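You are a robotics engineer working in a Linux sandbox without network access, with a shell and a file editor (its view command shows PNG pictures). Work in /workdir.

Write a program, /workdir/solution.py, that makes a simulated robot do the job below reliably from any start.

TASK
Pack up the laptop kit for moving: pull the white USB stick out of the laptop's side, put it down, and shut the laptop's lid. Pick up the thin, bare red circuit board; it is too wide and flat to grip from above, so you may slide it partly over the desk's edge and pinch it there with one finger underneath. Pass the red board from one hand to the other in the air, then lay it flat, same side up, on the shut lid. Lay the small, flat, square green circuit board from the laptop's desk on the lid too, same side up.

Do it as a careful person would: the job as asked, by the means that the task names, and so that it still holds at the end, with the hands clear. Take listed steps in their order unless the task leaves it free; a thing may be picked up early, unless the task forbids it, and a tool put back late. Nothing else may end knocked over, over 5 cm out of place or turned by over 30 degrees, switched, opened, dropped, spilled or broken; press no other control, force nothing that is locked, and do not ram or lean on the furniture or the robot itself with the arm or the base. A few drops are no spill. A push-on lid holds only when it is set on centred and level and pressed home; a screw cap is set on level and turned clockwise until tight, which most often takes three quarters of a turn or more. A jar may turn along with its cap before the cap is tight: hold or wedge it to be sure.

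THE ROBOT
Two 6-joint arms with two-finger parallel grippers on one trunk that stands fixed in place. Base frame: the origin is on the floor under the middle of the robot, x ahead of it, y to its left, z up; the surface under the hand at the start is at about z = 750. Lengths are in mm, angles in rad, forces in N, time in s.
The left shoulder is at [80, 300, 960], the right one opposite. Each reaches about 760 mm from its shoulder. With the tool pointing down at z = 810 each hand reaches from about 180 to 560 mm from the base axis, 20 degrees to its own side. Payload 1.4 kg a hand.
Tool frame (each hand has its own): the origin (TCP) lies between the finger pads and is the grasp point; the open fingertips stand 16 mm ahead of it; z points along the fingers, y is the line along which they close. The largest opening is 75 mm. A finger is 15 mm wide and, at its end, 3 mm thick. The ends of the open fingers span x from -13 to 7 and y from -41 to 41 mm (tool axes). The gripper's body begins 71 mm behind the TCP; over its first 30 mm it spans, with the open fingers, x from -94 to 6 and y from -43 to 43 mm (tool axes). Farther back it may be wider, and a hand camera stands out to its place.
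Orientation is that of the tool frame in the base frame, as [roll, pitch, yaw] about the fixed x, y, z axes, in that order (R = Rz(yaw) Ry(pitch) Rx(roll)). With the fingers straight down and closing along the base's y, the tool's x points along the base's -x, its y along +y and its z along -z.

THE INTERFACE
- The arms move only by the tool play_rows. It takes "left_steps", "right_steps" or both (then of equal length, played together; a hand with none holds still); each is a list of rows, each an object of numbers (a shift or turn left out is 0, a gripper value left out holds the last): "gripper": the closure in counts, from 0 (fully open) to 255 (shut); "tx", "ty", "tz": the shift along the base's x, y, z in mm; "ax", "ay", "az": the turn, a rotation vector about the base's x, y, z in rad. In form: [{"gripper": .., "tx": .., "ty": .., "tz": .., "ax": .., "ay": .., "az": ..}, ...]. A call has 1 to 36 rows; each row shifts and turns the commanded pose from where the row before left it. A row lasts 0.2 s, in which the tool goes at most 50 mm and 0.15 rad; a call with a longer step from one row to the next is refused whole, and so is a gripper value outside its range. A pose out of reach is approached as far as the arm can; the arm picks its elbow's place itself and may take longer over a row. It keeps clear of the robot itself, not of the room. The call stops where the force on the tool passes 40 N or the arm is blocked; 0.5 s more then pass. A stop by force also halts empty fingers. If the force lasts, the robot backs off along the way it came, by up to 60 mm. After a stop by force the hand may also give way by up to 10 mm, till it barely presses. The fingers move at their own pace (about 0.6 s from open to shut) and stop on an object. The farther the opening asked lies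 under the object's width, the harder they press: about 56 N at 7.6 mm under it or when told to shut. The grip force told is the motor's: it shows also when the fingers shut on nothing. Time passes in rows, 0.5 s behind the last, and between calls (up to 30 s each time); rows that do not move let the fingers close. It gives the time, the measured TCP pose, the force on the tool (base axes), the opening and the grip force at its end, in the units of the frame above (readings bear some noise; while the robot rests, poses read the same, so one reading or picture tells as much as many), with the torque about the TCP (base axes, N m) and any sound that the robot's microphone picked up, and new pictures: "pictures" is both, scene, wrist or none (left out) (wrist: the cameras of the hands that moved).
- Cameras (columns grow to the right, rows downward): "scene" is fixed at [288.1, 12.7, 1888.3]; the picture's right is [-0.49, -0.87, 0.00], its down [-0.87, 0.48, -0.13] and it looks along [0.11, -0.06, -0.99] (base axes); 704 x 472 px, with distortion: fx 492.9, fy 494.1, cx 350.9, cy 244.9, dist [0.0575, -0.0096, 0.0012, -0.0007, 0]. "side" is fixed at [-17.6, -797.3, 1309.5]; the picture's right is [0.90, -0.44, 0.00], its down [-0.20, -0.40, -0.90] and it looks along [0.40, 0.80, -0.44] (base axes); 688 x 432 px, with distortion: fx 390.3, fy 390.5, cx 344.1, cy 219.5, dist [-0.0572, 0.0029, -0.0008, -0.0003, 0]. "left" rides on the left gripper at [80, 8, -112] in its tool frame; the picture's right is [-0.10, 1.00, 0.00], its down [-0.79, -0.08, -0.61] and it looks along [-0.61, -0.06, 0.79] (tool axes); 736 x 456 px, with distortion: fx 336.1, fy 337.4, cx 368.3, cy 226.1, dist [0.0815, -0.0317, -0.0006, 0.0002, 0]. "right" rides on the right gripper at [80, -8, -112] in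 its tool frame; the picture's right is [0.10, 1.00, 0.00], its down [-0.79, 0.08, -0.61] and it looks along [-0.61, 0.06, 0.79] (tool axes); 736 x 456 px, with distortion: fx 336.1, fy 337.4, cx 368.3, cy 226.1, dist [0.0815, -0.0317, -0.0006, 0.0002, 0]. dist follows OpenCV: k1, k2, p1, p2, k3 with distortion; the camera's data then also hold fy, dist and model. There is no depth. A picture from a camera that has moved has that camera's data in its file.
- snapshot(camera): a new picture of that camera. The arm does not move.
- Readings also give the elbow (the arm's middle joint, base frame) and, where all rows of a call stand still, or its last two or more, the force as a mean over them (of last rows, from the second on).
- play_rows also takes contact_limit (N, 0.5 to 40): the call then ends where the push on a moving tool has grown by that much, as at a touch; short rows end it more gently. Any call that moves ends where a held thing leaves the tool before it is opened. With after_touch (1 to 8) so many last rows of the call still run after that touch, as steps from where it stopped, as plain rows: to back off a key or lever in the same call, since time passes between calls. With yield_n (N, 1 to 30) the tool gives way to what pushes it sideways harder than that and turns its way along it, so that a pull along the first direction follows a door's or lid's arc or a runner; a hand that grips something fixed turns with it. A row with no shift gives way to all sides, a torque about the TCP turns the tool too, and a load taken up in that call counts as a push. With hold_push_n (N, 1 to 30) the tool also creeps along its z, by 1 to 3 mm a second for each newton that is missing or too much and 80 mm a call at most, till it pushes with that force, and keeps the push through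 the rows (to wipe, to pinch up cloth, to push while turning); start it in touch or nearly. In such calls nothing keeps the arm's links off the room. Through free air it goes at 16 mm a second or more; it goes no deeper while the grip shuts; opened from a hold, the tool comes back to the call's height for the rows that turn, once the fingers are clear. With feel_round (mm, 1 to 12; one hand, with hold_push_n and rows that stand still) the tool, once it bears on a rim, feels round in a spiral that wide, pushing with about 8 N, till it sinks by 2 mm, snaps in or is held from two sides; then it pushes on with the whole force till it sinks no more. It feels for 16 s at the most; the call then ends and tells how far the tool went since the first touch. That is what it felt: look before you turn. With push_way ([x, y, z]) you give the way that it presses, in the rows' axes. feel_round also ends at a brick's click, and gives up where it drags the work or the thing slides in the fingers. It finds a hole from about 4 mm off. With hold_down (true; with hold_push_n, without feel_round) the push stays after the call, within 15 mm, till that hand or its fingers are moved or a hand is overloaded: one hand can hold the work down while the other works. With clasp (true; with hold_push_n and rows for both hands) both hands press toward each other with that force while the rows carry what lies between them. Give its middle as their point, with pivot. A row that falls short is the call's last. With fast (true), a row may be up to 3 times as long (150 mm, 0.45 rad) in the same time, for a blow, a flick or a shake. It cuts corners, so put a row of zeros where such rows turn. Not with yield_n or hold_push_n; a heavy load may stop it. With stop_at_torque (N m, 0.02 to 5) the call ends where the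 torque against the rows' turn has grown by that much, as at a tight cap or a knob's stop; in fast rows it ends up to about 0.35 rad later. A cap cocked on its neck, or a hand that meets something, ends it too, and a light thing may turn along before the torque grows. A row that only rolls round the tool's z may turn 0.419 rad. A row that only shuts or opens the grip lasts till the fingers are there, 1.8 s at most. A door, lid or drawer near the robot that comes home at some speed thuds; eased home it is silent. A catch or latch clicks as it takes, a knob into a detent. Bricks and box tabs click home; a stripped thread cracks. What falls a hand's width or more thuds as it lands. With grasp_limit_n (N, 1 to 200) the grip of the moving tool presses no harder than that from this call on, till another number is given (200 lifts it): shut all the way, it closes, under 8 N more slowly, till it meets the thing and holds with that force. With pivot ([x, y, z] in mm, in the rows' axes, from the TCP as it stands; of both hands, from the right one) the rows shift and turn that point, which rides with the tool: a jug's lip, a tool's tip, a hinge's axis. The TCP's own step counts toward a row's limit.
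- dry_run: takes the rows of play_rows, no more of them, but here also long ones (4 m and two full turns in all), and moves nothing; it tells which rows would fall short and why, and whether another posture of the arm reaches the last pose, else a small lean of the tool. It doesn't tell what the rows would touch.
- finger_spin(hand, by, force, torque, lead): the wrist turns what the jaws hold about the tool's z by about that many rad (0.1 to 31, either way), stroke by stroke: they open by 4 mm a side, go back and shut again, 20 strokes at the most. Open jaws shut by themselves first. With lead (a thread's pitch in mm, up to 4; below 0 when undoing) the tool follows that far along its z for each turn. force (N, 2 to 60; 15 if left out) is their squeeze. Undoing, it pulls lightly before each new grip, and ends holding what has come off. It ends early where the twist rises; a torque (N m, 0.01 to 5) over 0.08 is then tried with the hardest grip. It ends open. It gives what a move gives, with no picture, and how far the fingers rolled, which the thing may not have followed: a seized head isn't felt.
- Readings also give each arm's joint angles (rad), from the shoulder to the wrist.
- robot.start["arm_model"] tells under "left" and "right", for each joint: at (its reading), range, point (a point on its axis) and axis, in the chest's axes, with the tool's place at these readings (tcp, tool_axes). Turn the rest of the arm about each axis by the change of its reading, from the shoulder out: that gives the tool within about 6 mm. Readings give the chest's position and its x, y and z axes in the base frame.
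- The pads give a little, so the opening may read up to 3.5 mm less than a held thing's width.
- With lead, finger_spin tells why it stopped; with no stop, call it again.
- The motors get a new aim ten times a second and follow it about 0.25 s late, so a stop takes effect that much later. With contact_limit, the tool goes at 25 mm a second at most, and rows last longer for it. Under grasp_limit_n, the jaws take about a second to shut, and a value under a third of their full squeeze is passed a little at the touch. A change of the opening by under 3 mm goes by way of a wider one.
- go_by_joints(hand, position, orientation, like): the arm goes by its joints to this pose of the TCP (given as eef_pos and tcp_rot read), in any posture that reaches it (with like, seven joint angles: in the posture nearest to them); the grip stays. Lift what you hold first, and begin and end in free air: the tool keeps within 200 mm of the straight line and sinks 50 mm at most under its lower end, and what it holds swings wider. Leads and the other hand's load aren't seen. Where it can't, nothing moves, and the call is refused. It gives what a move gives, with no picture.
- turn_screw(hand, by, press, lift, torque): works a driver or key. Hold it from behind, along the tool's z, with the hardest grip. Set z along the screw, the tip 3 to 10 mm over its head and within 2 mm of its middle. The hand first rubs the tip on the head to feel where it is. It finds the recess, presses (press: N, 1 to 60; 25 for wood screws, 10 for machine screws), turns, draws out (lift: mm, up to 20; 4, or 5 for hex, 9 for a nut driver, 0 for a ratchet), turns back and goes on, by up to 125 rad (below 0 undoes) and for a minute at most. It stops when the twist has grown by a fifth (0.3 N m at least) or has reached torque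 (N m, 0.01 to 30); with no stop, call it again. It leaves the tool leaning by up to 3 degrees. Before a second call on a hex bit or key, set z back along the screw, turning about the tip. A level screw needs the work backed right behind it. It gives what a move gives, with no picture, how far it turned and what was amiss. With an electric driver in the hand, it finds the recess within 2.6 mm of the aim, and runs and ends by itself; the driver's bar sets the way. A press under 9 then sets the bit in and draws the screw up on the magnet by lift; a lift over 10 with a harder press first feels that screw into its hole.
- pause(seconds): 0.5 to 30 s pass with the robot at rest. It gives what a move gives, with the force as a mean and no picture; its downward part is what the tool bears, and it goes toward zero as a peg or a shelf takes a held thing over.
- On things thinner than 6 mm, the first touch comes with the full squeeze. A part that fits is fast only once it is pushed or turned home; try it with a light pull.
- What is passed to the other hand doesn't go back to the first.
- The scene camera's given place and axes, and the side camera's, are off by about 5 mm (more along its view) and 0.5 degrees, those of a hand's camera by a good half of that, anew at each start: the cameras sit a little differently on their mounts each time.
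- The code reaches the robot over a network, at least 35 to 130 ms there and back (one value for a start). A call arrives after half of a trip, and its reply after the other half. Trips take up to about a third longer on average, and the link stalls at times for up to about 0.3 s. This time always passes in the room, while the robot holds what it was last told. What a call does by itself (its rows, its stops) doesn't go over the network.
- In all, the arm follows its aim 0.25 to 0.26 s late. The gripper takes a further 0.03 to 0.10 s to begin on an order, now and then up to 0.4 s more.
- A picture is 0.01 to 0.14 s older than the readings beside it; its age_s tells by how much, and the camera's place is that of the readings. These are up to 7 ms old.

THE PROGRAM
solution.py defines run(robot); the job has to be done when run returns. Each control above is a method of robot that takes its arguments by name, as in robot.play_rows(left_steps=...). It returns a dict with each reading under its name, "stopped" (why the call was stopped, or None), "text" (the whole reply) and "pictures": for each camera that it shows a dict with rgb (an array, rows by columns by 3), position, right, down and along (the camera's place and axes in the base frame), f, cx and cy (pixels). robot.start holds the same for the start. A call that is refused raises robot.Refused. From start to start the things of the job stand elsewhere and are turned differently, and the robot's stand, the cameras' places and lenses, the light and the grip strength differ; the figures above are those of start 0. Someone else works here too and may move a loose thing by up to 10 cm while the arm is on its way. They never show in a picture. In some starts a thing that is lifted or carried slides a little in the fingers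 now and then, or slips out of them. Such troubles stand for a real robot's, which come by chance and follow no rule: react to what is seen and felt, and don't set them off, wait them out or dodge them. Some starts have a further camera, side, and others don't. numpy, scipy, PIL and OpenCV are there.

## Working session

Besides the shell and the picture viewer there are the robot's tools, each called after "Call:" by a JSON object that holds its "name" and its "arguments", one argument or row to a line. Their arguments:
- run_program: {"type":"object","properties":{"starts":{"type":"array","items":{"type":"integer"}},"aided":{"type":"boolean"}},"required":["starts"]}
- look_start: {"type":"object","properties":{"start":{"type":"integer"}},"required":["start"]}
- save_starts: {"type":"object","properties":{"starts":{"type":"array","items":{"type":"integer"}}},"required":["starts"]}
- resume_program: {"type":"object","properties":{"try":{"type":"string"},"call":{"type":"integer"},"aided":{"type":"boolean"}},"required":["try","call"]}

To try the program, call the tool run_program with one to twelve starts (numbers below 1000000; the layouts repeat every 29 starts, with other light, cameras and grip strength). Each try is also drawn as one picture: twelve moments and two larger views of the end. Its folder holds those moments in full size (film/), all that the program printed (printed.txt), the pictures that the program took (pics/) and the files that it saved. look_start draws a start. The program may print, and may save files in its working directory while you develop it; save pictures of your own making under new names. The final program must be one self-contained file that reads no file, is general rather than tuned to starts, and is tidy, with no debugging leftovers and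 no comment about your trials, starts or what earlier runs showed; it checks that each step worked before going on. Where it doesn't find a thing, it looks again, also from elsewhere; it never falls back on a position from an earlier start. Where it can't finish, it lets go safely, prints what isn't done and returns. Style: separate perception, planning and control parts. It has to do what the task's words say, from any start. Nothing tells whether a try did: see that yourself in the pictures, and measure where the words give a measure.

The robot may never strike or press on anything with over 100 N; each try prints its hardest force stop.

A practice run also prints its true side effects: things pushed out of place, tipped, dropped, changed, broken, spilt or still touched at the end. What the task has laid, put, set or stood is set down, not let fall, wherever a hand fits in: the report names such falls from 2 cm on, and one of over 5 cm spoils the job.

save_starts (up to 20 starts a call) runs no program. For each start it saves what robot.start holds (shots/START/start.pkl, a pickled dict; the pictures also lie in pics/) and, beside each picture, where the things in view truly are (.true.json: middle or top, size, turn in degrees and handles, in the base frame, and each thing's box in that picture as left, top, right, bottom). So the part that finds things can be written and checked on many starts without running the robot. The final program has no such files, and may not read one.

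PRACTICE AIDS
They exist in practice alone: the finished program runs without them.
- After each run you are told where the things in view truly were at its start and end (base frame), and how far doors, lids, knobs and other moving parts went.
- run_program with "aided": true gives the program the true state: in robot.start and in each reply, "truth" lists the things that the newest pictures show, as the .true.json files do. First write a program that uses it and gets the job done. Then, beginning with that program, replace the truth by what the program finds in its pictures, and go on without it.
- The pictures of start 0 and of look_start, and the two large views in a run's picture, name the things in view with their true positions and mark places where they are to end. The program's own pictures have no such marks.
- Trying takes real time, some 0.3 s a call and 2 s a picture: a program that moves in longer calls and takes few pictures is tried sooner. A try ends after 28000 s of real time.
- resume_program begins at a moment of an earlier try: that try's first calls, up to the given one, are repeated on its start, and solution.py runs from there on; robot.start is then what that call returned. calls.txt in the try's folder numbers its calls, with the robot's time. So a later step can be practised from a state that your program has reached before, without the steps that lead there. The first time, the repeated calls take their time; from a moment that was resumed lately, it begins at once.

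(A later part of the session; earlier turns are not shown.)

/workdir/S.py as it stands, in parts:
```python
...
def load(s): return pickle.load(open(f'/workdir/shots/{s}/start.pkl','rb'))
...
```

```bash
cd /workdir && cat src/e_grips.py src/f_control.py
```

```text
# ======================================================================
# Planning: the desk, and where the hands go on it
# ======================================================================

OVERHANG = 36.0
PINCH_GAP = 40.0
HANDOVER_DEPTH = 9.0


class Desk:
    """What is known of the desk and the things on it."""

    def __init__(self, keyboard):
        self.keyboard, self.lid_angle = keyboard, LID_STOP
        self.edge = None
        self.boards = {}
        self.clutter = []
        self.bare_points, self.bare_room = np.zeros((0, 3)), np.zeros(0)

    def height(self):
        return self.keyboard[2, 3] - DECK_HEIGHT

    def lid_frame(self, angle):
        return self.keyboard @ pose(HINGE, turn(angle * Y))

    def lid_box(self, angle):
        return Box((-LID_LENGTH, -LAPTOP_WIDTH / 2, 0), (5, LAPTOP_WIDTH / 2, LID_THICKNESS),
                   self.lid_frame(angle))

    def on_lid(self, x=0.0, y=0.0):
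        """The frame of a board that lies on the shut lid, this far from its middle."""
        return self.lid_frame(0) @ pose((x - LID_LENGTH / 2, y, LID_THICKNESS + BOARD_THICKNESS))

    def on_desk(self, x, y, yaw=0.0):
        return flat_pose(x, y, self.height() + BOARD_THICKNESS, yaw)

    def inside_lid(self, point):
        """How far a point is from the shut lid's rim, seen from above; below 0 outside."""
        return ((LID_LENGTH / 2, LAPTOP_WIDTH / 2) - abs(place(inverse(self.on_lid()), point)[:2])).min()

    def support_under(self, point):
        level = self.on_lid() if self.inside_lid(point) > 0 else self.on_desk(0, 0)
        return level[2, 3] - BOARD_THICKNESS

    def overhanging(self, y):
        """The frame of the red board when it sticks out over the desk's edge."""
        along = (y - self.edge[1, 3]) / self.edge[1, 1]
        return self.edge @ pose((BOARD_SIZES["red"][0] / 2 - OVERHANG, along, BOARD_THICKNESS))

    def top(self):
        edge = flat_pose(190, 0, self.height(), 0) if self.edge is None else self.edge
        return Box((0, -1500, -100), (1500, 1500, 0), edge)

    def laptop(self):
        return [Box((DECK_FRONT, -LAPTOP_WIDTH / 2, -DECK_HEIGHT), (DECK_BACK, LAPTOP_WIDTH / 2, 0), self.keyboard),
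                self.lid_box(self.lid_angle)]

    def tall_things(self):
        return [CROSSBAR, POST] + self.clutter

    def everything(self):
        return (self.tall_things() + self.laptop() + [self.top()]
                + [board_box(colour, frame) for colour, frame in self.boards.items()])

    def map_things(self, points, bare, covered):
        """Keep the bare places of a grid, and take wide unknown things to be as high as a mouse."""
        step = points[1, 0, 0] - points[0, 0, 0]
        on_desk = place(inverse(self.edge), points)[..., 0] > 0
        known = np.min([box.distance(points) for box in self.laptop()], 0) < 45
        for colour, frame in self.boards.items():
            known |= board_box(colour, frame).distance(points) < 12
        room = step * cv2.distanceTransform(np.pad(bare & on_desk, 1).astype(np.uint8), cv2.DIST_L2, 5)[1:-1, 1:-1]
        self.bare_points, self.bare_room = points[room > 0], room[room > 0]
        wide = cv2.morphologyEx((covered & on_desk & ~known).astype(np.uint8), cv2.MORPH_OPEN,
                                np.ones((int(20 / step),) * 2))
        count, labels = cv2.connectedComponents(wide)
        self.clutter = [Box(points[labels == k].min(0), points[labels == k].max(0) + 42 * Z)
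                        for k in range(1, count)]


def stick_grip(stick):
    """The tool over the stick's outer end, with its camera toward the laptop."""
    return stick @ pose((13, 0, FINGERTIP[2] - STICK_THICKNESS - 2.5), DOWN)


def lid_hook(desk, angle, radius):
    """The left tool's pose whose shut fingers reach round the lid's side and lie against its back."""
    lid, box, fingers = desk.lid_frame(angle), desk.lid_box(angle), finger_balls(0)
    dip = np.interp(angle, np.radians([30, 100]), np.radians([75, 5]))
    axes = desk.keyboard[:3, :3] @ turn(np.radians(35) * Z) @ turn((dip - np.pi / 2) * X) @ DOWN
    tool = pose(place(lid, (-radius, LAPTOP_WIDTH / 2 - 34, 90)), axes)
    for _ in range(20):
        tool = shifted(tool, -clearance(moved_balls(tool, fingers), [box]) * lid[:3, 2])
    return tool


def lid_approach(desk, radius):
    """The poses that bring the fingers from beside the lid to behind it."""
    angle = min(desk.lid_angle + 0.15, LID_STOP)
    behind = shifted(lid_hook(desk, angle, radius), 12 * desk.lid_frame(angle)[:3, 2])
    return behind @ pose(-100 * Z), behind


def both_ways(board):
    """A board looks the same when turned by half a turn."""
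    return [board, board @ flat_pose(0, 0, 0, np.pi)]


def aligned(board, like):
    return max(both_ways(board), key=lambda frame: frame[:3, 0] @ like[:3, 0])


def edge_grip(board, lean=0.0, along=0.0, depth=BOARD_THICKNESS):
    """The tool with a finger at each long edge of a board, its tips this deep below the top face."""
    upright = board @ pose((along, 0, FINGERTIP[2] - depth + 7 * abs(np.sin(lean))), DOWN)
    return pivoted(upright, FINGERTIP[2] * Z, lean * Y)


def roll_in(grip, side, depth):
    """The poses that bring the fingers round a board nearly as wide as their opening.

    Leaning, one finger comes down well beside the board and slides up against it; as the hand
    then straightens, the other finger has all the spare room to itself.
    """
    spare = (FULL_GAP - BOARD_SIZES["red"][1]) / 2
    tip, lean = (0, side * FULL_GAP / 2, FINGERTIP[2]), side * (depth + 7) / FULL_GAP * X

    def at(outside, lean):
        return pivoted(grip @ pose(side * (outside - spare) * Y), tip, lean)

    return [shifted(at(8, lean), (depth + 9) * Z), at(8, lean), at(-4, lean), at(-6, 0 * lean)]


def slide_line(start, end):
    """A board's frames on its way over the desk; it turns in the middle part of the way."""
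    change = difference(start, end)
    return [nudged(start, change * np.repeat([part, ramp(part, 0.1, 0.9)], 3)) for part in np.linspace(0, 1, 11)]


def level_tool(position, heading, dip):
    """The right tool pointing along a heading and a little downward, one finger above the other."""
    return pose(position, turn((heading - np.pi / 2) * Z) @ turn(-(dip + np.pi / 2) * X))


class Pinch:
    """The poses for pinching the overhanging board from its right side."""

    def __init__(self, desk, board, heading, dip):
        self.board, self.heading, self.dip = board, heading, dip
        board = aligned(board, desk.edge)
        rim = place(inverse(desk.edge) @ board, (-30, -BOARD_SIZES["red"][1] / 2, -BOARD_THICKNESS / 2))
        point = place(desk.edge, (-20, rim[1] + 10, rim[2]))
        self.before = level_tool(point - 30 * desk.edge[:3, 1], heading, dip + 0.26)
        self.around = level_tool(point, heading, dip)
        self.lifted = shifted(self.around, 32 * Z)
        self.over_desk = shifted(self.around, 48 * Z + 60 * desk.edge[:3, 0])
        self.in_hand = inverse(level_tool(point, heading, 0)) @ board

    def room(self, body, desk):
        poses = [self.before, self.around, self.lifted, self.over_desk]
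        body = body.opened(PINCH_GAP)
        return min(comfort(body, poses, desk.tall_things()), 15 + comfort(body, poses[:2], [desk.top()]))


def plan_pinch(body, desk, boards):
    """The flattest pinch with enough room, for any of these places of the board."""
    options = [Pinch(desk, board, heading, dip) for board in boards
               for dip in np.radians([16, 20, 24, 28, 33]) for heading in np.radians([90, 82, 74])]
    return best_of(options, lambda pinch: pinch.room(body, desk) - 12 * pinch.dip, "pinch the red board")


def plan_slide(body, desk, board, goal):
    """Which way round to take the board so that the hand can bring it to its goal."""
    def score(start):
        tools = [edge_grip(frame, 0.2) for frame in slide_line(start, goal)]
        return comfort(body.opened(FULL_GAP), tools, desk.tall_things()) - abs(difference(start, goal)[5])

    return best_of(both_ways(board), score, "slide the red board")


def free_spot(desk, near, keep_off):
    """A bare place for the green board, near a point and away from some balls."""
    room = np.minimum(desk.bare_room, cdist(desk.bare_points[:, :2], keep_off[:, :2]).min(1) - 15)
    reach = np.linalg.norm(desk.bare_points[:, :2] - (60, -300), axis=1)
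    score = np.minimum(room, 52) - 0.04 * np.linalg.norm(desk.bare_points - near, axis=1) - (reach > 450) * 100
    if not len(score) or room[score.argmax()] < 38:
        raise Trouble("there is no bare place on the desk")
    return desk.bare_points[score.argmax()]


def plan_handover(giver, taker, desk, in_hand):
    """The giving tool's pose, low over the lid, at which the other hand can take the board."""
    options = []
    for x, y, heading in itertools.product((-35, -55), (20, -30, -70), np.radians([75, 60, 45])):
        tool = level_tool((0, 0, 0), heading, 0.3)
        options.append(shifted(tool, desk.on_lid(x, y)[:3, 3] + 36 * Z - (tool @ in_hand)[:3, 3]))

    def score(tool):
        room = comfort(giver, [tool, tool @ pose(-50 * Z)], desk.tall_things())
        if room <= 0:
            return room
        others = giver.balls(posture_for(giver.model, tool))[:-len(giver.load)]
        grip = edge_grip(tool @ in_hand, along=8, depth=HANDOVER_DEPTH)
        return min(room, 8 + comfort(taker, [grip], desk.tall_things(), others))

    return best_of(options, score, "pass the board")


# ======================================================================
# Control
# ======================================================================

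FRICTION_LAG = np.radians([0.09, 0.55, 0.44, 0.2, 0.3, 0.22])
ROW_LIMIT = 36
GRIP_FORCE = 35.0


def thinned(poses, step):
    """Poses along a path, one for each row, starting and ending gently."""
    changes = np.array([difference(a, b) for a, b in zip(poses, poses[1:])])
    lengths = np.maximum(np.linalg.norm(changes[:, :3], axis=1), 290 * np.linalg.norm(changes[:, 3:], axis=1))
    marks = np.r_[0, np.cumsum(lengths + 1e-9)]
    for count in itertools.count(1):
        ranks = np.arange(count)
        paces = np.minimum(0.4 + 0.3 * np.minimum(ranks, ranks[::-1]), 1.0)
        if paces.sum() * step >= marks[-1]:
            break
    places = np.interp(np.cumsum(paces) / paces.sum() * marks[-1], marks, np.arange(len(marks)))
    before = np.minimum(places.astype(int), len(changes) - 1)
    return [nudged(poses[k], changes[k] * (at - k)) for k, at in zip(before, places)]


class Arm:
    """Moves one arm in true poses, making up for its errors and its joints' friction."""

    def __init__(self, robot, side):
        self.robot, self.side = robot, side
        self.model = ArmModel(robot.start, side)
        self.body = Body(self.model, side)
        self.partner, self.hidden, self.held = None, None, None
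        self.note(robot.start)
        self.forget_aim()

    def note(self, reply):
        self.reply = reply
        self.readings = np.array(reply[self.side + "_joint angles"], float)[JOINTS]
        self.gap = reply[self.side + "_finger_gap"]
        self.body.set_gap(self.gap)

    def forget_aim(self):
        """Take the arm's command to lie where the arm is, as it does after a stop."""
        self.aim, self.command = self.readings.copy(), self.readings.copy()
        self.heading, self.trim, self.command_known = np.zeros(6), np.zeros(6), False

    def fix_command(self):
        """In free air, put the command at a known place."""
        if not self.command_known:
            here, readings = self.model.read_pose(self.readings), self.readings
            self.note(self.robot.go_by_joints(
                hand=self.side, position=here[:3, 3].tolist(), like=np.insert(readings, 2, 0).tolist(),
                orientation=Rotation.from_matrix(here[:3, :3]).as_euler("xyz").tolist()))
            self.aim, self.command, self.command_known = readings.copy(), readings.copy(), True

    def joints(self):
        return self.model.true_joints(self.readings)

    def aimed_joints(self):
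        return self.model.true_joints(self.aim)

    def tool(self):
        return self.model.tool(self.joints())

    def balls(self):
        return self.body.balls(self.joints())

    def play(self, rows, **options):
        for first in range(0, len(rows), ROW_LIMIT):
            self.note(self.robot.play_rows(**{self.side + "_steps": rows[first:first + ROW_LIMIT]}, **options))
            self.partner.note(self.reply)
            if self.reply["stopped"]:
                self.forget_aim()
                raise Trouble(f"the {self.side} hand was stopped: {self.reply['stopped']}")

    def play_commands(self, commands, step, **options):
        start = self.model.read_pose(self.command)
        poses = [start] + thinned([start] + [self.model.read_pose(c) for c in commands], step)
        self.command = commands[-1]
        self.play([dict(zip(("tx", "ty", "tz", "ax", "ay", "az"), difference(a, b).tolist()))
                   for a, b in zip(poses, poses[1:])], **options)

    def follow(self, path, step=36.0, **options):
        """Go through postures, each joint's command leading it by what its friction holds back."""
        commands = []
        for joints in path:
            aim = self.model.readings_for(joints)
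            self.heading = np.clip(self.heading + (aim - self.aim) / 0.001, -1, 1)
            self.aim = aim
            commands.append(aim + FRICTION_LAG * self.heading + self.trim)
        self.play_commands(commands, step, **options)

    def miss(self):
        """How far the tool is from its aim."""
        return difference(self.tool(), self.model.tool(self.aimed_joints()))

    def settle(self, tolerance=1.5):
        """In free air, approach the aim anew until the tool is there."""
        for _ in range(5):
            if np.linalg.norm(self.miss()[:3]) < tolerance:
                return
            error = np.clip(self.aim - self.readings, -0.02, 0.02)
            self.trim += 0.25 * error
            self.heading = np.clip(self.heading + error / 0.008, -1, 1)
            self.play_commands([self.aim + FRICTION_LAG * self.heading + self.trim], 30.0)

    def glide(self, *targets, step=20.0, **options):
        """Take the tool through poses along straight lines."""
        path = straight_line(self.model, self.aimed_joints(), targets, min(step, 8.0))
        if path is None:
            raise Trouble(f"the {self.side} hand cannot reach its place")
        self.follow(path, step, **options)

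    def travel(self, target, boxes, step=36.0):
        """Take the tool to a pose by a way that keeps clear of the boxes and the other arm."""
        self.fix_command()
        goal = posture_for(self.model, target)
        route = goal is not None and find_route(self.body, self.aimed_joints(), goal, boxes, self.partner.balls())
        if not route:
            raise Trouble(f"there is no clear way for the {self.side} hand")
        self.follow(route, step)

    def set_gap(self, gap):
        self.play([{"gripper": float(np.clip(255 * (1 - gap / FULL_GAP), 0, 255))}], grasp_limit_n=GRIP_FORCE)

    def grip(self, name, width):
        """Close the fingers on a thing of this width, and check that they hold it."""
        self.set_gap(width - 10)
        self.held = (name, width)
        self.check_hold()

    def holds(self):
        return self.held is not None and max(self.held[1] - 5, 2) < self.gap < self.held[1] + 3

    def check_hold(self):
        if not self.holds():
            raise Trouble(f"the {self.side} hand does not hold the {self.held[0]}")

    def release(self, gap=FULL_GAP):
        self.held, self.body.load = None, np.zeros((0, 4))
        self.set_gap(gap)

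    def look(self):
        """The hand camera's view."""
        self.play([{}], pictures="wrist")
        return View(self.reply["pictures"][self.side], self.tool() @ self.model.mount, self.hidden)
```

```bash
cd /workdir && cat old_job.py dev_head.py build.py S.py dry.py lib.py
```

```text
# ======================================================================
# The job
# ======================================================================

DOWN = np.diag([-1.0, 1.0, -1.0])
# Places for the left hand from which its camera sees the keyboard: the tool's offset from
# the keyboard's middle, its roll, and its lean about x and y. The right hand mirrors them.
KEYBOARD_VIEWS = [(-140, 230, 100, 0.7, -0.8, 0.0), (-80, 80, 120, 1.1, -0.5, -0.8),
                  (-80, 120, 90, 0.4, 0.6, -0.6), (-20, 150, 100, -0.6, -0.7, 0.0),
                  (-20, 220, 80, -0.9, -0.7, -0.6), (-140, 120, 100, -1.8, 0.5, -0.4),
                  (-30, 120, 90, 1.4, -0.6, 0.2)]
HINGE = np.array([112.6, 0.0, 2.5])
LID_LENGTH, LID_WIDTH = 250.0, 358.0
LID_OPEN = np.radians(109)


class Job:
    def __init__(self, robot):
        self.robot = robot
        self.arms = {side: Arm(robot, side) for side in SIDE_SIGN}
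        self.keyboard = None
        self.lid_angle = LID_OPEN

    def lid_frame(self, angle):
        return self.keyboard @ pose(HINGE, turn(angle * Y))

    def lid_box(self, angle):
        return Box((-LID_LENGTH, -LID_WIDTH / 2, 0), (5, LID_WIDTH / 2, 8), self.lid_frame(angle))

    def desk_height(self):
        return self.keyboard[2, 3] - DECK_HEIGHT

    def boxes(self):
        return [CROSSBAR, POST, Box((205, -1200, 600), (1200, 1200, self.desk_height())),
                Box((-137, -180, -23), (120, 180, 0), self.keyboard),
                self.lid_box(self.lid_angle)]

    def other(self, arm):
        return next(other for other in self.arms.values() if other is not arm)

    def travel(self, arm, target, **options):
        arm.fix_command()
        goal = posture_for(arm.model, target)
        route = goal is not None and find_route(arm.body, arm.aimed_joints(), goal, self.boxes(), self.other(arm).balls())
        if not route:
            raise Trouble(f"no clear way for the {arm.side} hand")
        return arm.follow(route, **options)

    def park(self, arm):
        self.travel(arm, pose((330, 330 * SIDE_SIGN[arm.side], 900), DOWN))

    def calibrate(self):
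        scene = View(self.robot.start["pictures"]["scene"])
        rough = find_keyboard(scene, flat_pose(470, 0, NOMINAL_DESK + DECK_HEIGHT, 0), (200, 250), 0.5,
                              [20, 20, 1e-3, 1e-3, 1e-3, 0.1])
        self.keyboard = rough.frame
        shots = []
        for side, arm in self.arms.items():
            sign = SIDE_SIGN[side]
            views = [View(self.robot.start["pictures"][side])]
            for x, y, z, roll, lean_x, lean_y in KEYBOARD_VIEWS:
                axes = turn((sign * lean_x, lean_y, 0)) @ turn(sign * roll * Z) @ DOWN
                self.travel(arm, pose(self.keyboard[:3, 3] + (x, sign * y, z), axes))
                views.append(arm.look())
                shots.append((arm, arm.readings, views[-1]))
            self.park(arm)
            brightest = finger_silhouette(views)
            arm.hidden = cv2.dilate((brightest < 70).astype(np.uint8), np.ones((9, 9))) > 0
            views[0].frame = arm.model.mount
            arm.tips = []
            for tip in (FINGERTIP, FINGERTIP * [1, -1, 1]):
                pixel = find_fingertip(brightest, views[0].project(tip))
                if pixel is not None:
                    arm.tips.append((tip, views[0].bearings(pixel)[0]))
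        calibration = Calibration({side: arm.model for side, arm in self.arms.items()}, self.keyboard)
        for side, arm in self.arms.items():
            for tip, ray in arm.tips:
                calibration.add_fingertip(side, tip, ray)
        for reach, yaw_range, freedom in (((60, 60), 0.15, [20, 20, 20, 0.1, 0.1, 0.1]),
                                          ((9, 9), 0.0, [4, 4, 4, 0.015, 0.015, 0.015])):
            calibration.sightings = []
            for arm, readings, view in shots:
                view.frame = arm.model.tool(arm.model.true_joints(readings)) @ arm.model.mount
                view.clear[arm.hidden] = 0
                outline = find_keyboard(view, calibration.keyboard, reach, yaw_range, freedom)
                if outline is not None:
                    calibration.add_keyboard(arm.side, readings, outline.rays)
            calibration.fit_without_strays()
            log("cal", len(calibration.sightings), calibration.strays(), calibration.keyboard[:3, 3])
        self.keyboard = calibration.keyboard

    def lid_hook(self, angle):
        """The left tool's pose whose shut fingers lie against the back of the lid at this angle."""
        lid, box, fingers = self.lid_frame(angle), self.lid_box(angle), finger_balls(0)
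        dip = np.interp(angle, np.radians([30, 100]), np.radians([75, 5]))
        axes = turn(np.radians(35) * Z) @ turn((dip - np.pi / 2) * X) @ DOWN
        tool = pose(place(lid, (-185, 153, 90)), self.keyboard[:3, :3] @ axes)
        for _ in range(20):
            tool = shifted(tool, -clearance(moved_balls(tool, fingers), [box]) * lid[:3, 2])
        return tool
import pickle, os, time
np.set_printoptions(precision=1, suppress=True, linewidth=200)
def log(*a):
    with open('log.txt','a') as f: print(*a, file=f)
def st(tag, arm):
    r=arm.reply;t=arm.tool()
    log(tag, 't%.1f'%r['clock'], 'tool',t[:3,3],'miss',arm.miss()*[1,1,1,57,57,57],'F',arm.force,'gap',arm.gap,r[arm.side+'_gripper_force'],r['stopped'] or '',r.get('sound') or '')
def tr(reply,*names):
    for t in reply.get('truth',[]):
        if any(n in t['name'] for n in names): log('   truth',{k:t[k] for k in ('name','centre','yaw','tilt','now','foot_top_z') if k in t})
def snap(job,*names,cam='scene'):
    r=job.robot.snapshot(camera=cam);tr(r,*names);return r
def save(job,name):
    d=dict(job.__dict__);d.pop('robot');arms={}
    for k,a in d.pop('arms').items():
        arms[k]={n:v for n,v in a.__dict__.items() if n not in('robot','model','body')};arms[k]['errors']=a.model.errors;arms[k]['load']=a.body.load
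    pickle.dump((d,arms,job.start0),open(name+'.pkl','wb'));log('saved',name,[a.reply['clock'] for a in job.arms.values()])
def restore(robot,path):
    d,arms,start0=pickle.load(open(path,'rb'));now=robot.start;robot.start=start0;job=Job(robot);robot.start=now;job.__dict__.update(d)
    for k,a in job.arms.items():
        a.model.set_errors(arms[k].pop('errors'));a.body.load=arms[k].pop('load');a.__dict__.update(arms[k]);a.body.set_gap(a.gap)
    return job
def tpose(reply,name):
    t=[t for t in reply['truth'] if t['name']==name][0];return flat_pose(*t['centre'],np.radians(t['yaw']))
def reach(job,a,F,local):
    c=[F@pose((0,0,0),turn(k*Z))@local for k in (0,np.pi)];q=[posture_for(a.model,t) for t in c]
    return c[int(np.argmax([-9 if x is None else joint_room(a.model,x) for x in q]))]
def about(F,point,vec):
    p=place(F,point);return pose(p)@pose((0,0,0),turn(F[:3,:3]@np.array(vec,float)))@pose(-p)@F
def axes(head,dip):
    z=np.array([np.cos(head)*np.cos(dip),np.sin(head)*np.cos(dip),-np.sin(dip)]);x=np.array([np.sin(head),-np.cos(head),0])
    return np.array([x,np.cross(z,x),z]).T
import glob,sys
s=''.join(open(f).read() for f in sorted(glob.glob('/workdir/src/[a-z]_*.py')))
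if len(sys.argv)>1: s+='\n\n'+open('/workdir/dev_head.py').read()+open(sys.argv[1]).read()
open('/workdir/solution.py','w').write(s)
import glob,pickle,json
for _f in sorted(glob.glob('/workdir/src/[a-z]_*.py')): exec(compile(open(_f).read(),_f,'exec'))
def load(s): return pickle.load(open(f'/workdir/shots/{s}/start.pkl','rb'))
from lib import truth,loadpic
from mont import mont
np.set_printoptions(precision=2,suppress=True,linewidth=170)
exec(open('/workdir/dev_head.py').read().split('def log')[0]);np.set_printoptions(precision=2)
def draw(v,F,size,im=None,col=(0,255,255)):
    im=v.rgb[:,:,::-1].astype(np.uint8).copy() if im is None else im
    C=place(F,corners(size))
    for a,b in zip(C,np.roll(C,1,0)):
        for p in v.project(np.linspace(a,b,25)): cv2.circle(im,tuple(int(round(x)) for x in p),1,col,-1)
    return im
"""Runs an experiment against an ideal robot, to find planning errors before a real try."""
import sys,pickle,numpy as np,os
os.chdir('/tmp');open('log.txt','w').close()
ns={};exec(compile(open('/workdir/solution.py').read(),'/workdir/solution.py','exec'),ns)
Arm=ns['Arm']
def play(self,rows,**o):
    self.readings=self.aim.copy()
    for r in rows:
        if 'gripper' in r: self.gap=max(75*(1-r['gripper']/255),4);self.body.set_gap(self.gap)
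    return True
Arm.play=play;Arm.fix_command=lambda s:None;Arm.look=lambda s:None
ns['snap']=lambda *a,**k:None;ns['save']=lambda *a:None
class R: start=None
try: ns['run'](R())
finally: print(open('log.txt').read())
import numpy as np,cv2,pickle,json
from scipy.spatial.transform import Rotation as Rot
def load(s): return pickle.load(open(f'/workdir/shots/{s}/start.pkl','rb'))
def truth(s):
    T={}
    for c in ['scene','left','right','side']:
        try: d=json.load(open(f'/workdir/shots/{s}/pics/000_{c}.true.json'))
        except: continue
        for t in d['things']: T[t['name']]=t
    return T
def loadpic(path):
    p=json.load(open(path.replace('.png','.json')))
    for k in ['position','right','down','along','dist']: p[k]=np.array(p[k],float)
    p['rgb']=cv2.imread(path)[:,:,::-1].copy()
    return p
def camR(p): return np.array([p['right'],p['down'],p['along']],float)
def proj(p,X):
    X=np.asarray(X,float); c=(X-p['position'])@camR(p).T
    x=c[...,0]/c[...,2]; y=c[...,1]/c[...,2]
    k1,k2,p1,p2,k3=p['dist']; r2=np.minimum(x*x+y*y,2.5)
    g=1+k1*r2+k2*r2*r2+k3*r2**3
    xd=x*g+2*p1*x*y+p2*(r2+2*x*x); yd=y*g+p1*(r2+2*y*y)+2*p2*x*y
    return np.stack([p['f']*xd+p['cx'],p['fy']*yd+p['cy']],-1)
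def ray(p,uv):
    uv=np.asarray(uv,float).reshape(-1,1,2)
    K=np.array([[p['f'],0,p['cx']],[0,p['fy'],p['cy']],[0,0,1]])
    n=cv2.undistortPointsIter(uv,K,np.array(p['dist'],float),None,None,(3,30,1e-9)).reshape(-1,2)
    d=np.c_[n,np.ones(len(n))]@camR(p)
    return d/np.linalg.norm(d,axis=1,keepdims=True)
def onz(p,uv,z):
    d=ray(p,uv); return p['position']+d*((z-p['position'][2])/d[:,2])[:,None]
def tri(obs):
    A=np.zeros((3,3));b=np.zeros(3)
    for p,uv in obs:
        d=ray(p,uv)[0];M=np.eye(3)-np.outer(d,d);A+=M;b+=M@p['position']
    return np.linalg.solve(A,b)
def top(p,z,x0,x1,y0,y1,res=1.0,grid=50):
    xs=np.arange(x1,x0,-res); ys=np.arange(y1,y0,-res)
    X=np.stack(list(np.meshgrid(xs,ys,indexing='ij'))+[np.full((len(xs),len(ys)),z)],-1)
    uv=proj(p,X).astype(np.float32)
    im=cv2.remap(p['rgb'][:,:,::-1],uv[...,0],uv[...,1],cv2.INTER_CUBIC)
    if grid:
        ov=im.copy()
        for x in range(int(np.ceil(x0/grid))*grid,int(x1),grid):
            r=int((x1-x)/res); cv2.line(ov,(0,r),(im.shape[1],r),(0,255,255),1); cv2.putText(im,str(x),(0,r),0,0.4,(0,0,255),1);cv2.putText(ov,str(x),(0,r),0,0.4,(0,0,255),1)
        for y in range(int(np.ceil(y0/grid))*grid,int(y1),grid):
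            c=int((y1-y)/res); cv2.line(ov,(c,0),(c,im.shape[0]),(0,255,255),1); cv2.putText(im,str(y),(c,10),0,0.4,(0,0,255),1);cv2.putText(ov,str(y),(c,10),0,0.4,(0,0,255),1)
        im=cv2.addWeighted(im,0.7,ov,0.3,0)
    return im
```

```bash
cd /workdir && cat x3.py; echo ------; cat x4.py; echo ------; cat x5.py; echo ------; cat x6.py; echo -----; ls runs; cat mont.py plot.py; ls runs/011_start0; cat runs/011_start0/log.txt; python3 -c "
import json
d=json.load(open('shots/0/pics/000_scene.true.json'))
for t in d['things']: print(t)
"
```

```text
def run(robot):
    job=restore(robot,'/workdir/runs/005_start0/stick.pkl');a=job.arms['left'];K=job.keyboard
    a.set_gap(0);lid=job.lid_frame(job.lid_angle)
    h=shifted(job.lid_hook(job.lid_angle),12*lid[:3,2]);log(h[:3,:3]*100)
    job.travel(a,shifted(h,-95*h[:3,2]));st('pre',a)
    a.glide(h);st('hook',a);snap(job,'lid',cam='side')
    prev=109
    for th in (100,85,70,55,40,25,10,0):
        a.glide(*[job.lid_hook(t) for t in np.radians(np.linspace(prev,th,4))],step=12);prev=th;st('th %d'%th,a);snap(job,'lid',cam='side')
    for d in (5,10,15,20):
        a.glide(shifted(job.lid_hook(0),-d*Z),step=5);st('press',a);log(np.degrees(a.command-a.readings)*10,a.reply['left_wrist_torque'],a.readings*100)
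    log(place(a.tool(),(0,0,15)))
    snap(job,'lid',cam='side')
    a.glide(shifted(job.lid_hook(0),60*Z));job.lid_angle=0;job.park(a);snap(job,'lid','laptop')
    save(job,'lid')
------
def run(robot):
    job=restore(robot,'/workdir/runs/007_start0/lid.pkl');a=job.arms['right'];K=job.keyboard
    for b in job.arms.values(): b.forget_aim()
    r=snap(job,'board');R=tpose(r,'bare circuit board');G=tpose(r,'control board');rec=[]
    a.set_gap(0)
    for y in (-470,-350):
        job.travel(a,pose((300,y,780),DOWN));st('above',a);a.settle();st('settled',a)
        a.glide(pose((300,y,752),DOWN),step=6);st('touch',a);rec.append((a.command,a.readings,a.force,a.reply['right_wrist_torque']))
        a.glide(pose((300,y,790),DOWN))
    a.set_gap(75)
    # low views
    for F in (R,G):
        for yaw,lean in ((0,0),(1.2,0.5),(-1.2,.5)):
            ax=turn(yaw*Z)@turn(-lean*Y)@DOWN
            try: job.travel(a,pose(F[:3,3]+(0,0,32)-30*turn(yaw*Z)@X*(lean>0),ax));v=a.look();rec.append(v.frame);st('view',a)
            except Trouble as e: log(e)
    # press and drag
    a.set_gap(0);g=reach(job,a,R,pose((0,0,17),DOWN));job.travel(a,shifted(g,15*Z));a.settle()
    g=shifted(g,-14*Z);a.glide(g,step=6);st('press',a)
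    for d in ((-20,0,0),(-40,0,0),(-40,-40,0)):
        a.glide(shifted(g,d),step=6);st('drag',a);snap(job,'bare',cam='side');rec.append((a.command,a.readings,a.force,a.reply['right_wrist_torque']))
    g=shifted(g,d);g=nudged(g,np.r_[0,0,0,0,0,.5]);a.glide(g,step=6);st('twist',a);snap(job,'bare',cam='side')
    a.glide(shifted(g,40*Z),step=6);st('up',a);snap(job,'bare',cam='side')
    pickle.dump(rec,open('rec.pkl','wb'))
------
def about(F,point,vec):
    p=place(F,point);return pose(p)@pose((0,0,0),turn(F[:3,:3]@np.array(vec,float)))@pose(-p)@F
def axes(head,dip):
    z=np.array([np.cos(head)*np.cos(dip),np.sin(head)*np.cos(dip),-np.sin(dip)]);x=np.array([np.sin(head),-np.cos(head),0])
    return np.array([x,np.cross(z,x),z]).T
def run(robot):
    job=restore(robot,'/workdir/runs/007_start0/lid.pkl');a=job.arms['right'];K=job.keyboard;zt=job.desk_height()+BOARD_HEIGHT
    for b in job.arms.values(): b.forget_aim()
    r=snap(job,'board');R=tpose(r,'bare circuit board');G=tpose(r,'control board');R[2,3]=G[2,3]=zt
    L=pose((0,0,15.2-BOARD_HEIGHT),DOWN)
    job.travel(a,shifted(reach(job,a,G,L),30*Z));G=find_board(a.look(),'green',flat_pose(*G[:3,3],0),(30,30)).frame
    g=reach(job,a,G,L);a.glide(shifted(g,-1*Z),step=8);st('down',a);a.set_gap(0,grasp_limit_n=25);st('grip',a)
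    a.glide(shifted(g,25*Z));st('lift',a);a.look();tr(a.reply,'control')
    g[:2,3]=(420,-390);a.glide(shifted(g,25*Z),shifted(g,-1*Z),step=12);a.set_gap(75);a.glide(shifted(g,40*Z));snap(job,'control',cam='side')
    job.travel(a,shifted(reach(job,a,R,L),20*Z));R=find_board(a.look(),'red',flat_pose(*R[:3,3],0),(30,30)).frame
    g=reach(job,a,R,L);tip=(0,37.5,15.2)
    def stage(out,roll,up): return shifted(about(g@pose((0,out-2.5,0)),tip,(roll,0,0)),up*Z)
    log('far tip',place(stage(8,.16,0),(0,-37.5,15.2)),place(stage(8,.16,0),tip))
    a.glide(stage(8,.16,12));a.settle();a.glide(stage(8,.16,0),step=6);st('low',a);a.look();tr(a.reply,'bare')
    a.glide(stage(-4,.16,0),step=4);st('pushed',a);a.look();tr(a.reply,'bare')
    a.glide(stage(-6,0,-1),step=5);st('level',a);a.look();tr(a.reply,'bare')
    a.set_gap(0,grasp_limit_n=25);st('grip',a);g=a.tool()
    a.glide(shifted(g,25*Z));st('lift',a);a.look();tr(a.reply,'bare');save(job,'lifted')
    a.glide(g);st('back',a)
    e=pose((265+15,-415,g[2,3]+.5),DOWN)
    a.glide(nudged(g,np.r_[difference(g,e)[:2]*.5,.5,difference(g,e)[3:]]),e,step=10);st('slid',a);snap(job,'bare',cam='side')
    a.set_gap(75);a.glide(shifted(e,30*Z),step=8);v=a.look();tr(a.reply,'bare');o=find_board(v,'red',flat_pose(280,-415,zt,0),(30,30));log(o.frame)
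    job.R=o.frame;save(job,'edge')
------
def run(robot):
    job=restore(robot,'/workdir/runs/009_start0/edge.pkl');a=job.arms['right'];l=job.arms['left'];K=job.keyboard;R=job.R
    job.boxes0=job.boxes
    job.boxes=lambda:[Box((265,-1200,700),(1200,1200,job.desk_height())) if k==2 else b for k,b in enumerate(job.boxes0())]
    dip=np.radians(22);A=axes(np.radians(82),dip);g=pose((246,R[1,3]-25,R[2,3]-2.3),A);back=unit(A[:,2]*[1,1,0])
    a.set_gap(40)
    job.travel(a,pose(g[:3,3]-28*Y,axes(np.radians(82),dip+.26)));st('pre',a);a.settle();log(a.readings*100);a.look();snap(job,'bare',cam='side')
    a.glide(g,step=10);st('in',a);a.look();snap(job,'bare',cam='side')
    a.glide(shifted(g,4*Z),step=10);a.set_gap(0,grasp_limit_n=30);st('grip',a);a.look();snap(job,'bare',cam='side')
    a.glide(shifted(g,30*Z),shifted(g,(50,0,45)),step=12);st('lift',a);a.look();snap(job,'bare',cam='side');save(job,'pinched')
-----
003_start0
004_start0
004_start17
004_start2
004_start8
005_start0
005_start2
006_start0
007_start0
008_start0
009_start0
010_start0
011_start0
import cv2,sys,numpy as np
def mont(files,out,cols=3,scale=1.0,labels=None):
    ims=[cv2.imread(f) if isinstance(f,str) else f for f in files]
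    h=max(i.shape[0] for i in ims); w=max(i.shape[1] for i in ims)
    rows=(len(ims)+cols-1)//cols
    M=np.zeros((rows*h,cols*w,3),np.uint8)
    for k,i in enumerate(ims):
        i=i.copy()
        lab=labels[k] if labels else (files[k][-28:] if isinstance(files[k],str) else str(k))
        cv2.putText(i,lab,(5,18),0,0.6,(0,255,255),2)
        M[k//cols*h:k//cols*h+i.shape[0],k%cols*w:k%cols*w+i.shape[1]]=i
    if scale!=1: M=cv2.resize(M,None,fx=scale,fy=scale,interpolation=cv2.INTER_AREA)
    cv2.imwrite(out,M)
if __name__=='__main__':
    mont(sys.argv[4:],sys.argv[1],int(sys.argv[2]),float(sys.argv[3]))
import cv2,numpy as np
COL=[(0,0,255),(255,0,0),(0,160,0),(0,0,0),(200,0,200),(0,160,200)]
def plot(series,w=640,h=300,title=''):
    im=np.full((h,w,3),255,np.uint8);lo=min(np.min(s) for s in series);hi=max(np.max(s) for s in series)+1e-9;n=max(len(s) for s in series)
    for t in np.linspace(lo,hi,5):
        y=int(h-10-(t-lo)/(hi-lo)*(h-20));cv2.line(im,(40,y),(w,y),(220,220,220));cv2.putText(im,'%.2f'%t,(0,y+4),0,.35,(0,0,0))
    for s,c in zip(series,COL):
        P=np.c_[40+np.arange(len(s))/(n-1)*(w-50),h-10-(np.array(s)-lo)/(hi-lo)*(h-20)].astype(int)
        cv2.polylines(im,[P],False,c,1)
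        for p in P: cv2.circle(im,tuple(p),2,c,-1)
    return im
calls.txt
film
film.png
log.txt
pics
pinched.pkl
printed.txt
solution.py
pre t201.4 tool [ 245.5 -470.6  753.6] miss [ 0.5  2.7 -0.1  0.5  0.2  0.1] F [-2.3  2.7  1.4] gap 39.7 0.1  
[-118.2   96.7  182.7  121.5  114.1  192.9]
   truth {'name': 'bare circuit board', 'centre': [280.0, -415.0, 753.0], 'yaw': 0.0, 'tilt': 0, 'foot_top_z': [750.0, 756.0]}
in t206.5 tool [ 245.9 -442.   753.4] miss [ 0.1  2.1  0.1  0.5 -0.1  0.2] F [-0.8  1.4  2.8] gap 39.7 0.0  
   truth {'name': 'bare circuit board', 'centre': [280.0, -415.0, 753.0], 'yaw': 0.0, 'tilt': 0, 'foot_top_z': [750.0, 756.0]}
grip t211.3 tool [ 245.6 -433.8  772.9] miss [  0.4  -6.1 -15.4  -3.7   0.2  -0. ] F [-0.4  0.3  1.3] gap 4.9 29.4  
   truth {'name': 'bare circuit board', 'centre': [280.0, -411.0, 764.0], 'yaw': -3.0, 'tilt': 17, 'foot_top_z': [750.0, 777.0]}
lift t214.6 tool [ 296.3 -440.3  797. ] miss [-0.3  0.4  1.5 -0.  -0.1 -0.1] F [-1.4 -0.4 -2.4] gap 4.8 28.5  
   truth {'name': 'bare circuit board', 'centre': [330.0, -419.0, 785.0], 'yaw': -3.0, 'tilt': 21, 'foot_top_z': [769.0, 802.0]}
{'name': 'white usb stick', 'centre': [486.0, 249.0, 761.0], 'size': [24.0, 9.0, 62.0], 'yaw': 3.0, 'tilt': 90, 'foot_top_z': [756.0, 765.0], 'box': [205, 272, 234, 294]}
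{'name': 'laptop lid', 'centre': [661.0, 48.0, 890.0], 'handles': [[700.0, 50.0, 1002.0]], 'moves': 'turns', 'axis': [-0.06, 1.0, 0.0], 'pivot': [617.0, 45.0, 775.0], 'now': 109.0, 'shut_open': [0.0, 109.0], 'box': [140, 69, 337, 230]}
{'name': 'bare circuit board', 'centre': [373.0, -271.0, 753.0], 'size': [100.0, 70.0, 6.0], 'yaw': -64.0, 'tilt': 0, 'foot_top_z': [750.0, 756.0], 'box': [418, 195, 467, 242]}
{'name': 'laptop', 'centre': [494.0, 27.0, 761.0], 'size': [256.0, 22.0, 382.0], 'yaw': 3.0, 'tilt': 90, 'foot_top_z': [750.0, 772.0], 'box': [204, 148, 396, 325]}
{'name': 'control board', 'centre': [359.0, -404.0, 755.0], 'size': [60.0, 44.0, 10.0], 'yaw': 150.0, 'tilt': 0, 'foot_top_z': [750.0, 760.0], 'box': [485, 182, 505, 207]}
{'name': 'mouse receiver', 'centre': [448.0, 228.0, 761.0], 'size': [22.0, 8.0, 24.0], 'yaw': 3.0, 'tilt': 90, 'foot_top_z': [757.0, 765.0], 'box': [229, 286, 243, 299]}
{'name': 'phone lead', 'centre': [383.0, 391.0, 758.0], 'corners': [[550.0, 475.0, 862.0], [187.0, 403.0, 715.0], [189.0, 311.0, 715.0], [619.0, 307.0, 753.0]], 'top_z': 878.0, 'box': [87, 244, 262, 438]}
{'name': 'programmer lead', 'centre': [540.0, -266.0, 753.0], 'corners': [[471.0, -166.0, 761.0], [473.0, -187.0, 757.0], [569.0, -330.0, 752.0], [624.0, -251.0, 756.0]], 'top_z': 761.0, 'box': [382, 127, 424, 202]}
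{'name': 'laptop charging plug', 'centre': [571.0, 234.0, 761.0], 'size': [34.0, 11.0, 22.0], 'yaw': 3.0, 'tilt': 90, 'foot_top_z': [755.0, 766.0], 'box': [201, 241, 215, 255]}
{'name': 'upload key', 'centre': [574.0, 201.0, 773.0], 'handles': [[574.0, 201.0, 774.0]], 'moves': 'slides', 'axis': [0.0, 0.0, -1.0], 'now': -0.0, 'shut_open': [0.0, 1.0], 'box': [215, 235, 224, 242]}
{'name': 'phone lead plug', 'centre': [549.0, 475.0, 843.0], 'size': [14.0, 7.0, 18.0], 'yaw': -28.0, 'tilt': 0, 'foot_top_z': [834.0, 852.0], 'box': [92, 305, 100, 312]}
{'name': 'mouse', 'centre': [590.0, -385.0, 769.0], 'size': [120.0, 70.0, 39.0], 'yaw': 0.0, 'tilt': 0, 'foot_top_z': [750.0, 789.0], 'box': [417, 89, 445, 139]}
{'name': 'phone charger', 'centre': [549.0, 475.0, 806.0], 'size': [34.0, 24.0, 55.0], 'yaw': -28.0, 'tilt': 0, 'foot_top_z': [778.0, 833.0], 'box': [93, 300, 117, 317]}
{'name': 'phone lead connector', 'centre': [625.0, 298.0, 753.0], 'size': [22.0, 11.0, 6.0], 'yaw': -59.0, 'tilt': 0, 'foot_top_z': [750.0, 756.0], 'box': [170, 233, 179, 246]}
{'name': 'mouse wheel', 'centre': [621.0, -385.0, 773.0], 'moves': 'turns', 'axis': [0.0, 1.0, 0.0], 'pivot': [621.0, -385.0, 773.0], 'now': 0.0, 'shut_open': [0.0, 360.0]}
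{'name': 'plain power strip', 'centre': [592.0, 451.0, 764.0], 'size': [255.0, 62.0, 28.0], 'yaw': -28.0, 'tilt': 0, 'foot_top_z': [750.0, 778.0], 'box': [96, 228, 135, 344]}
```

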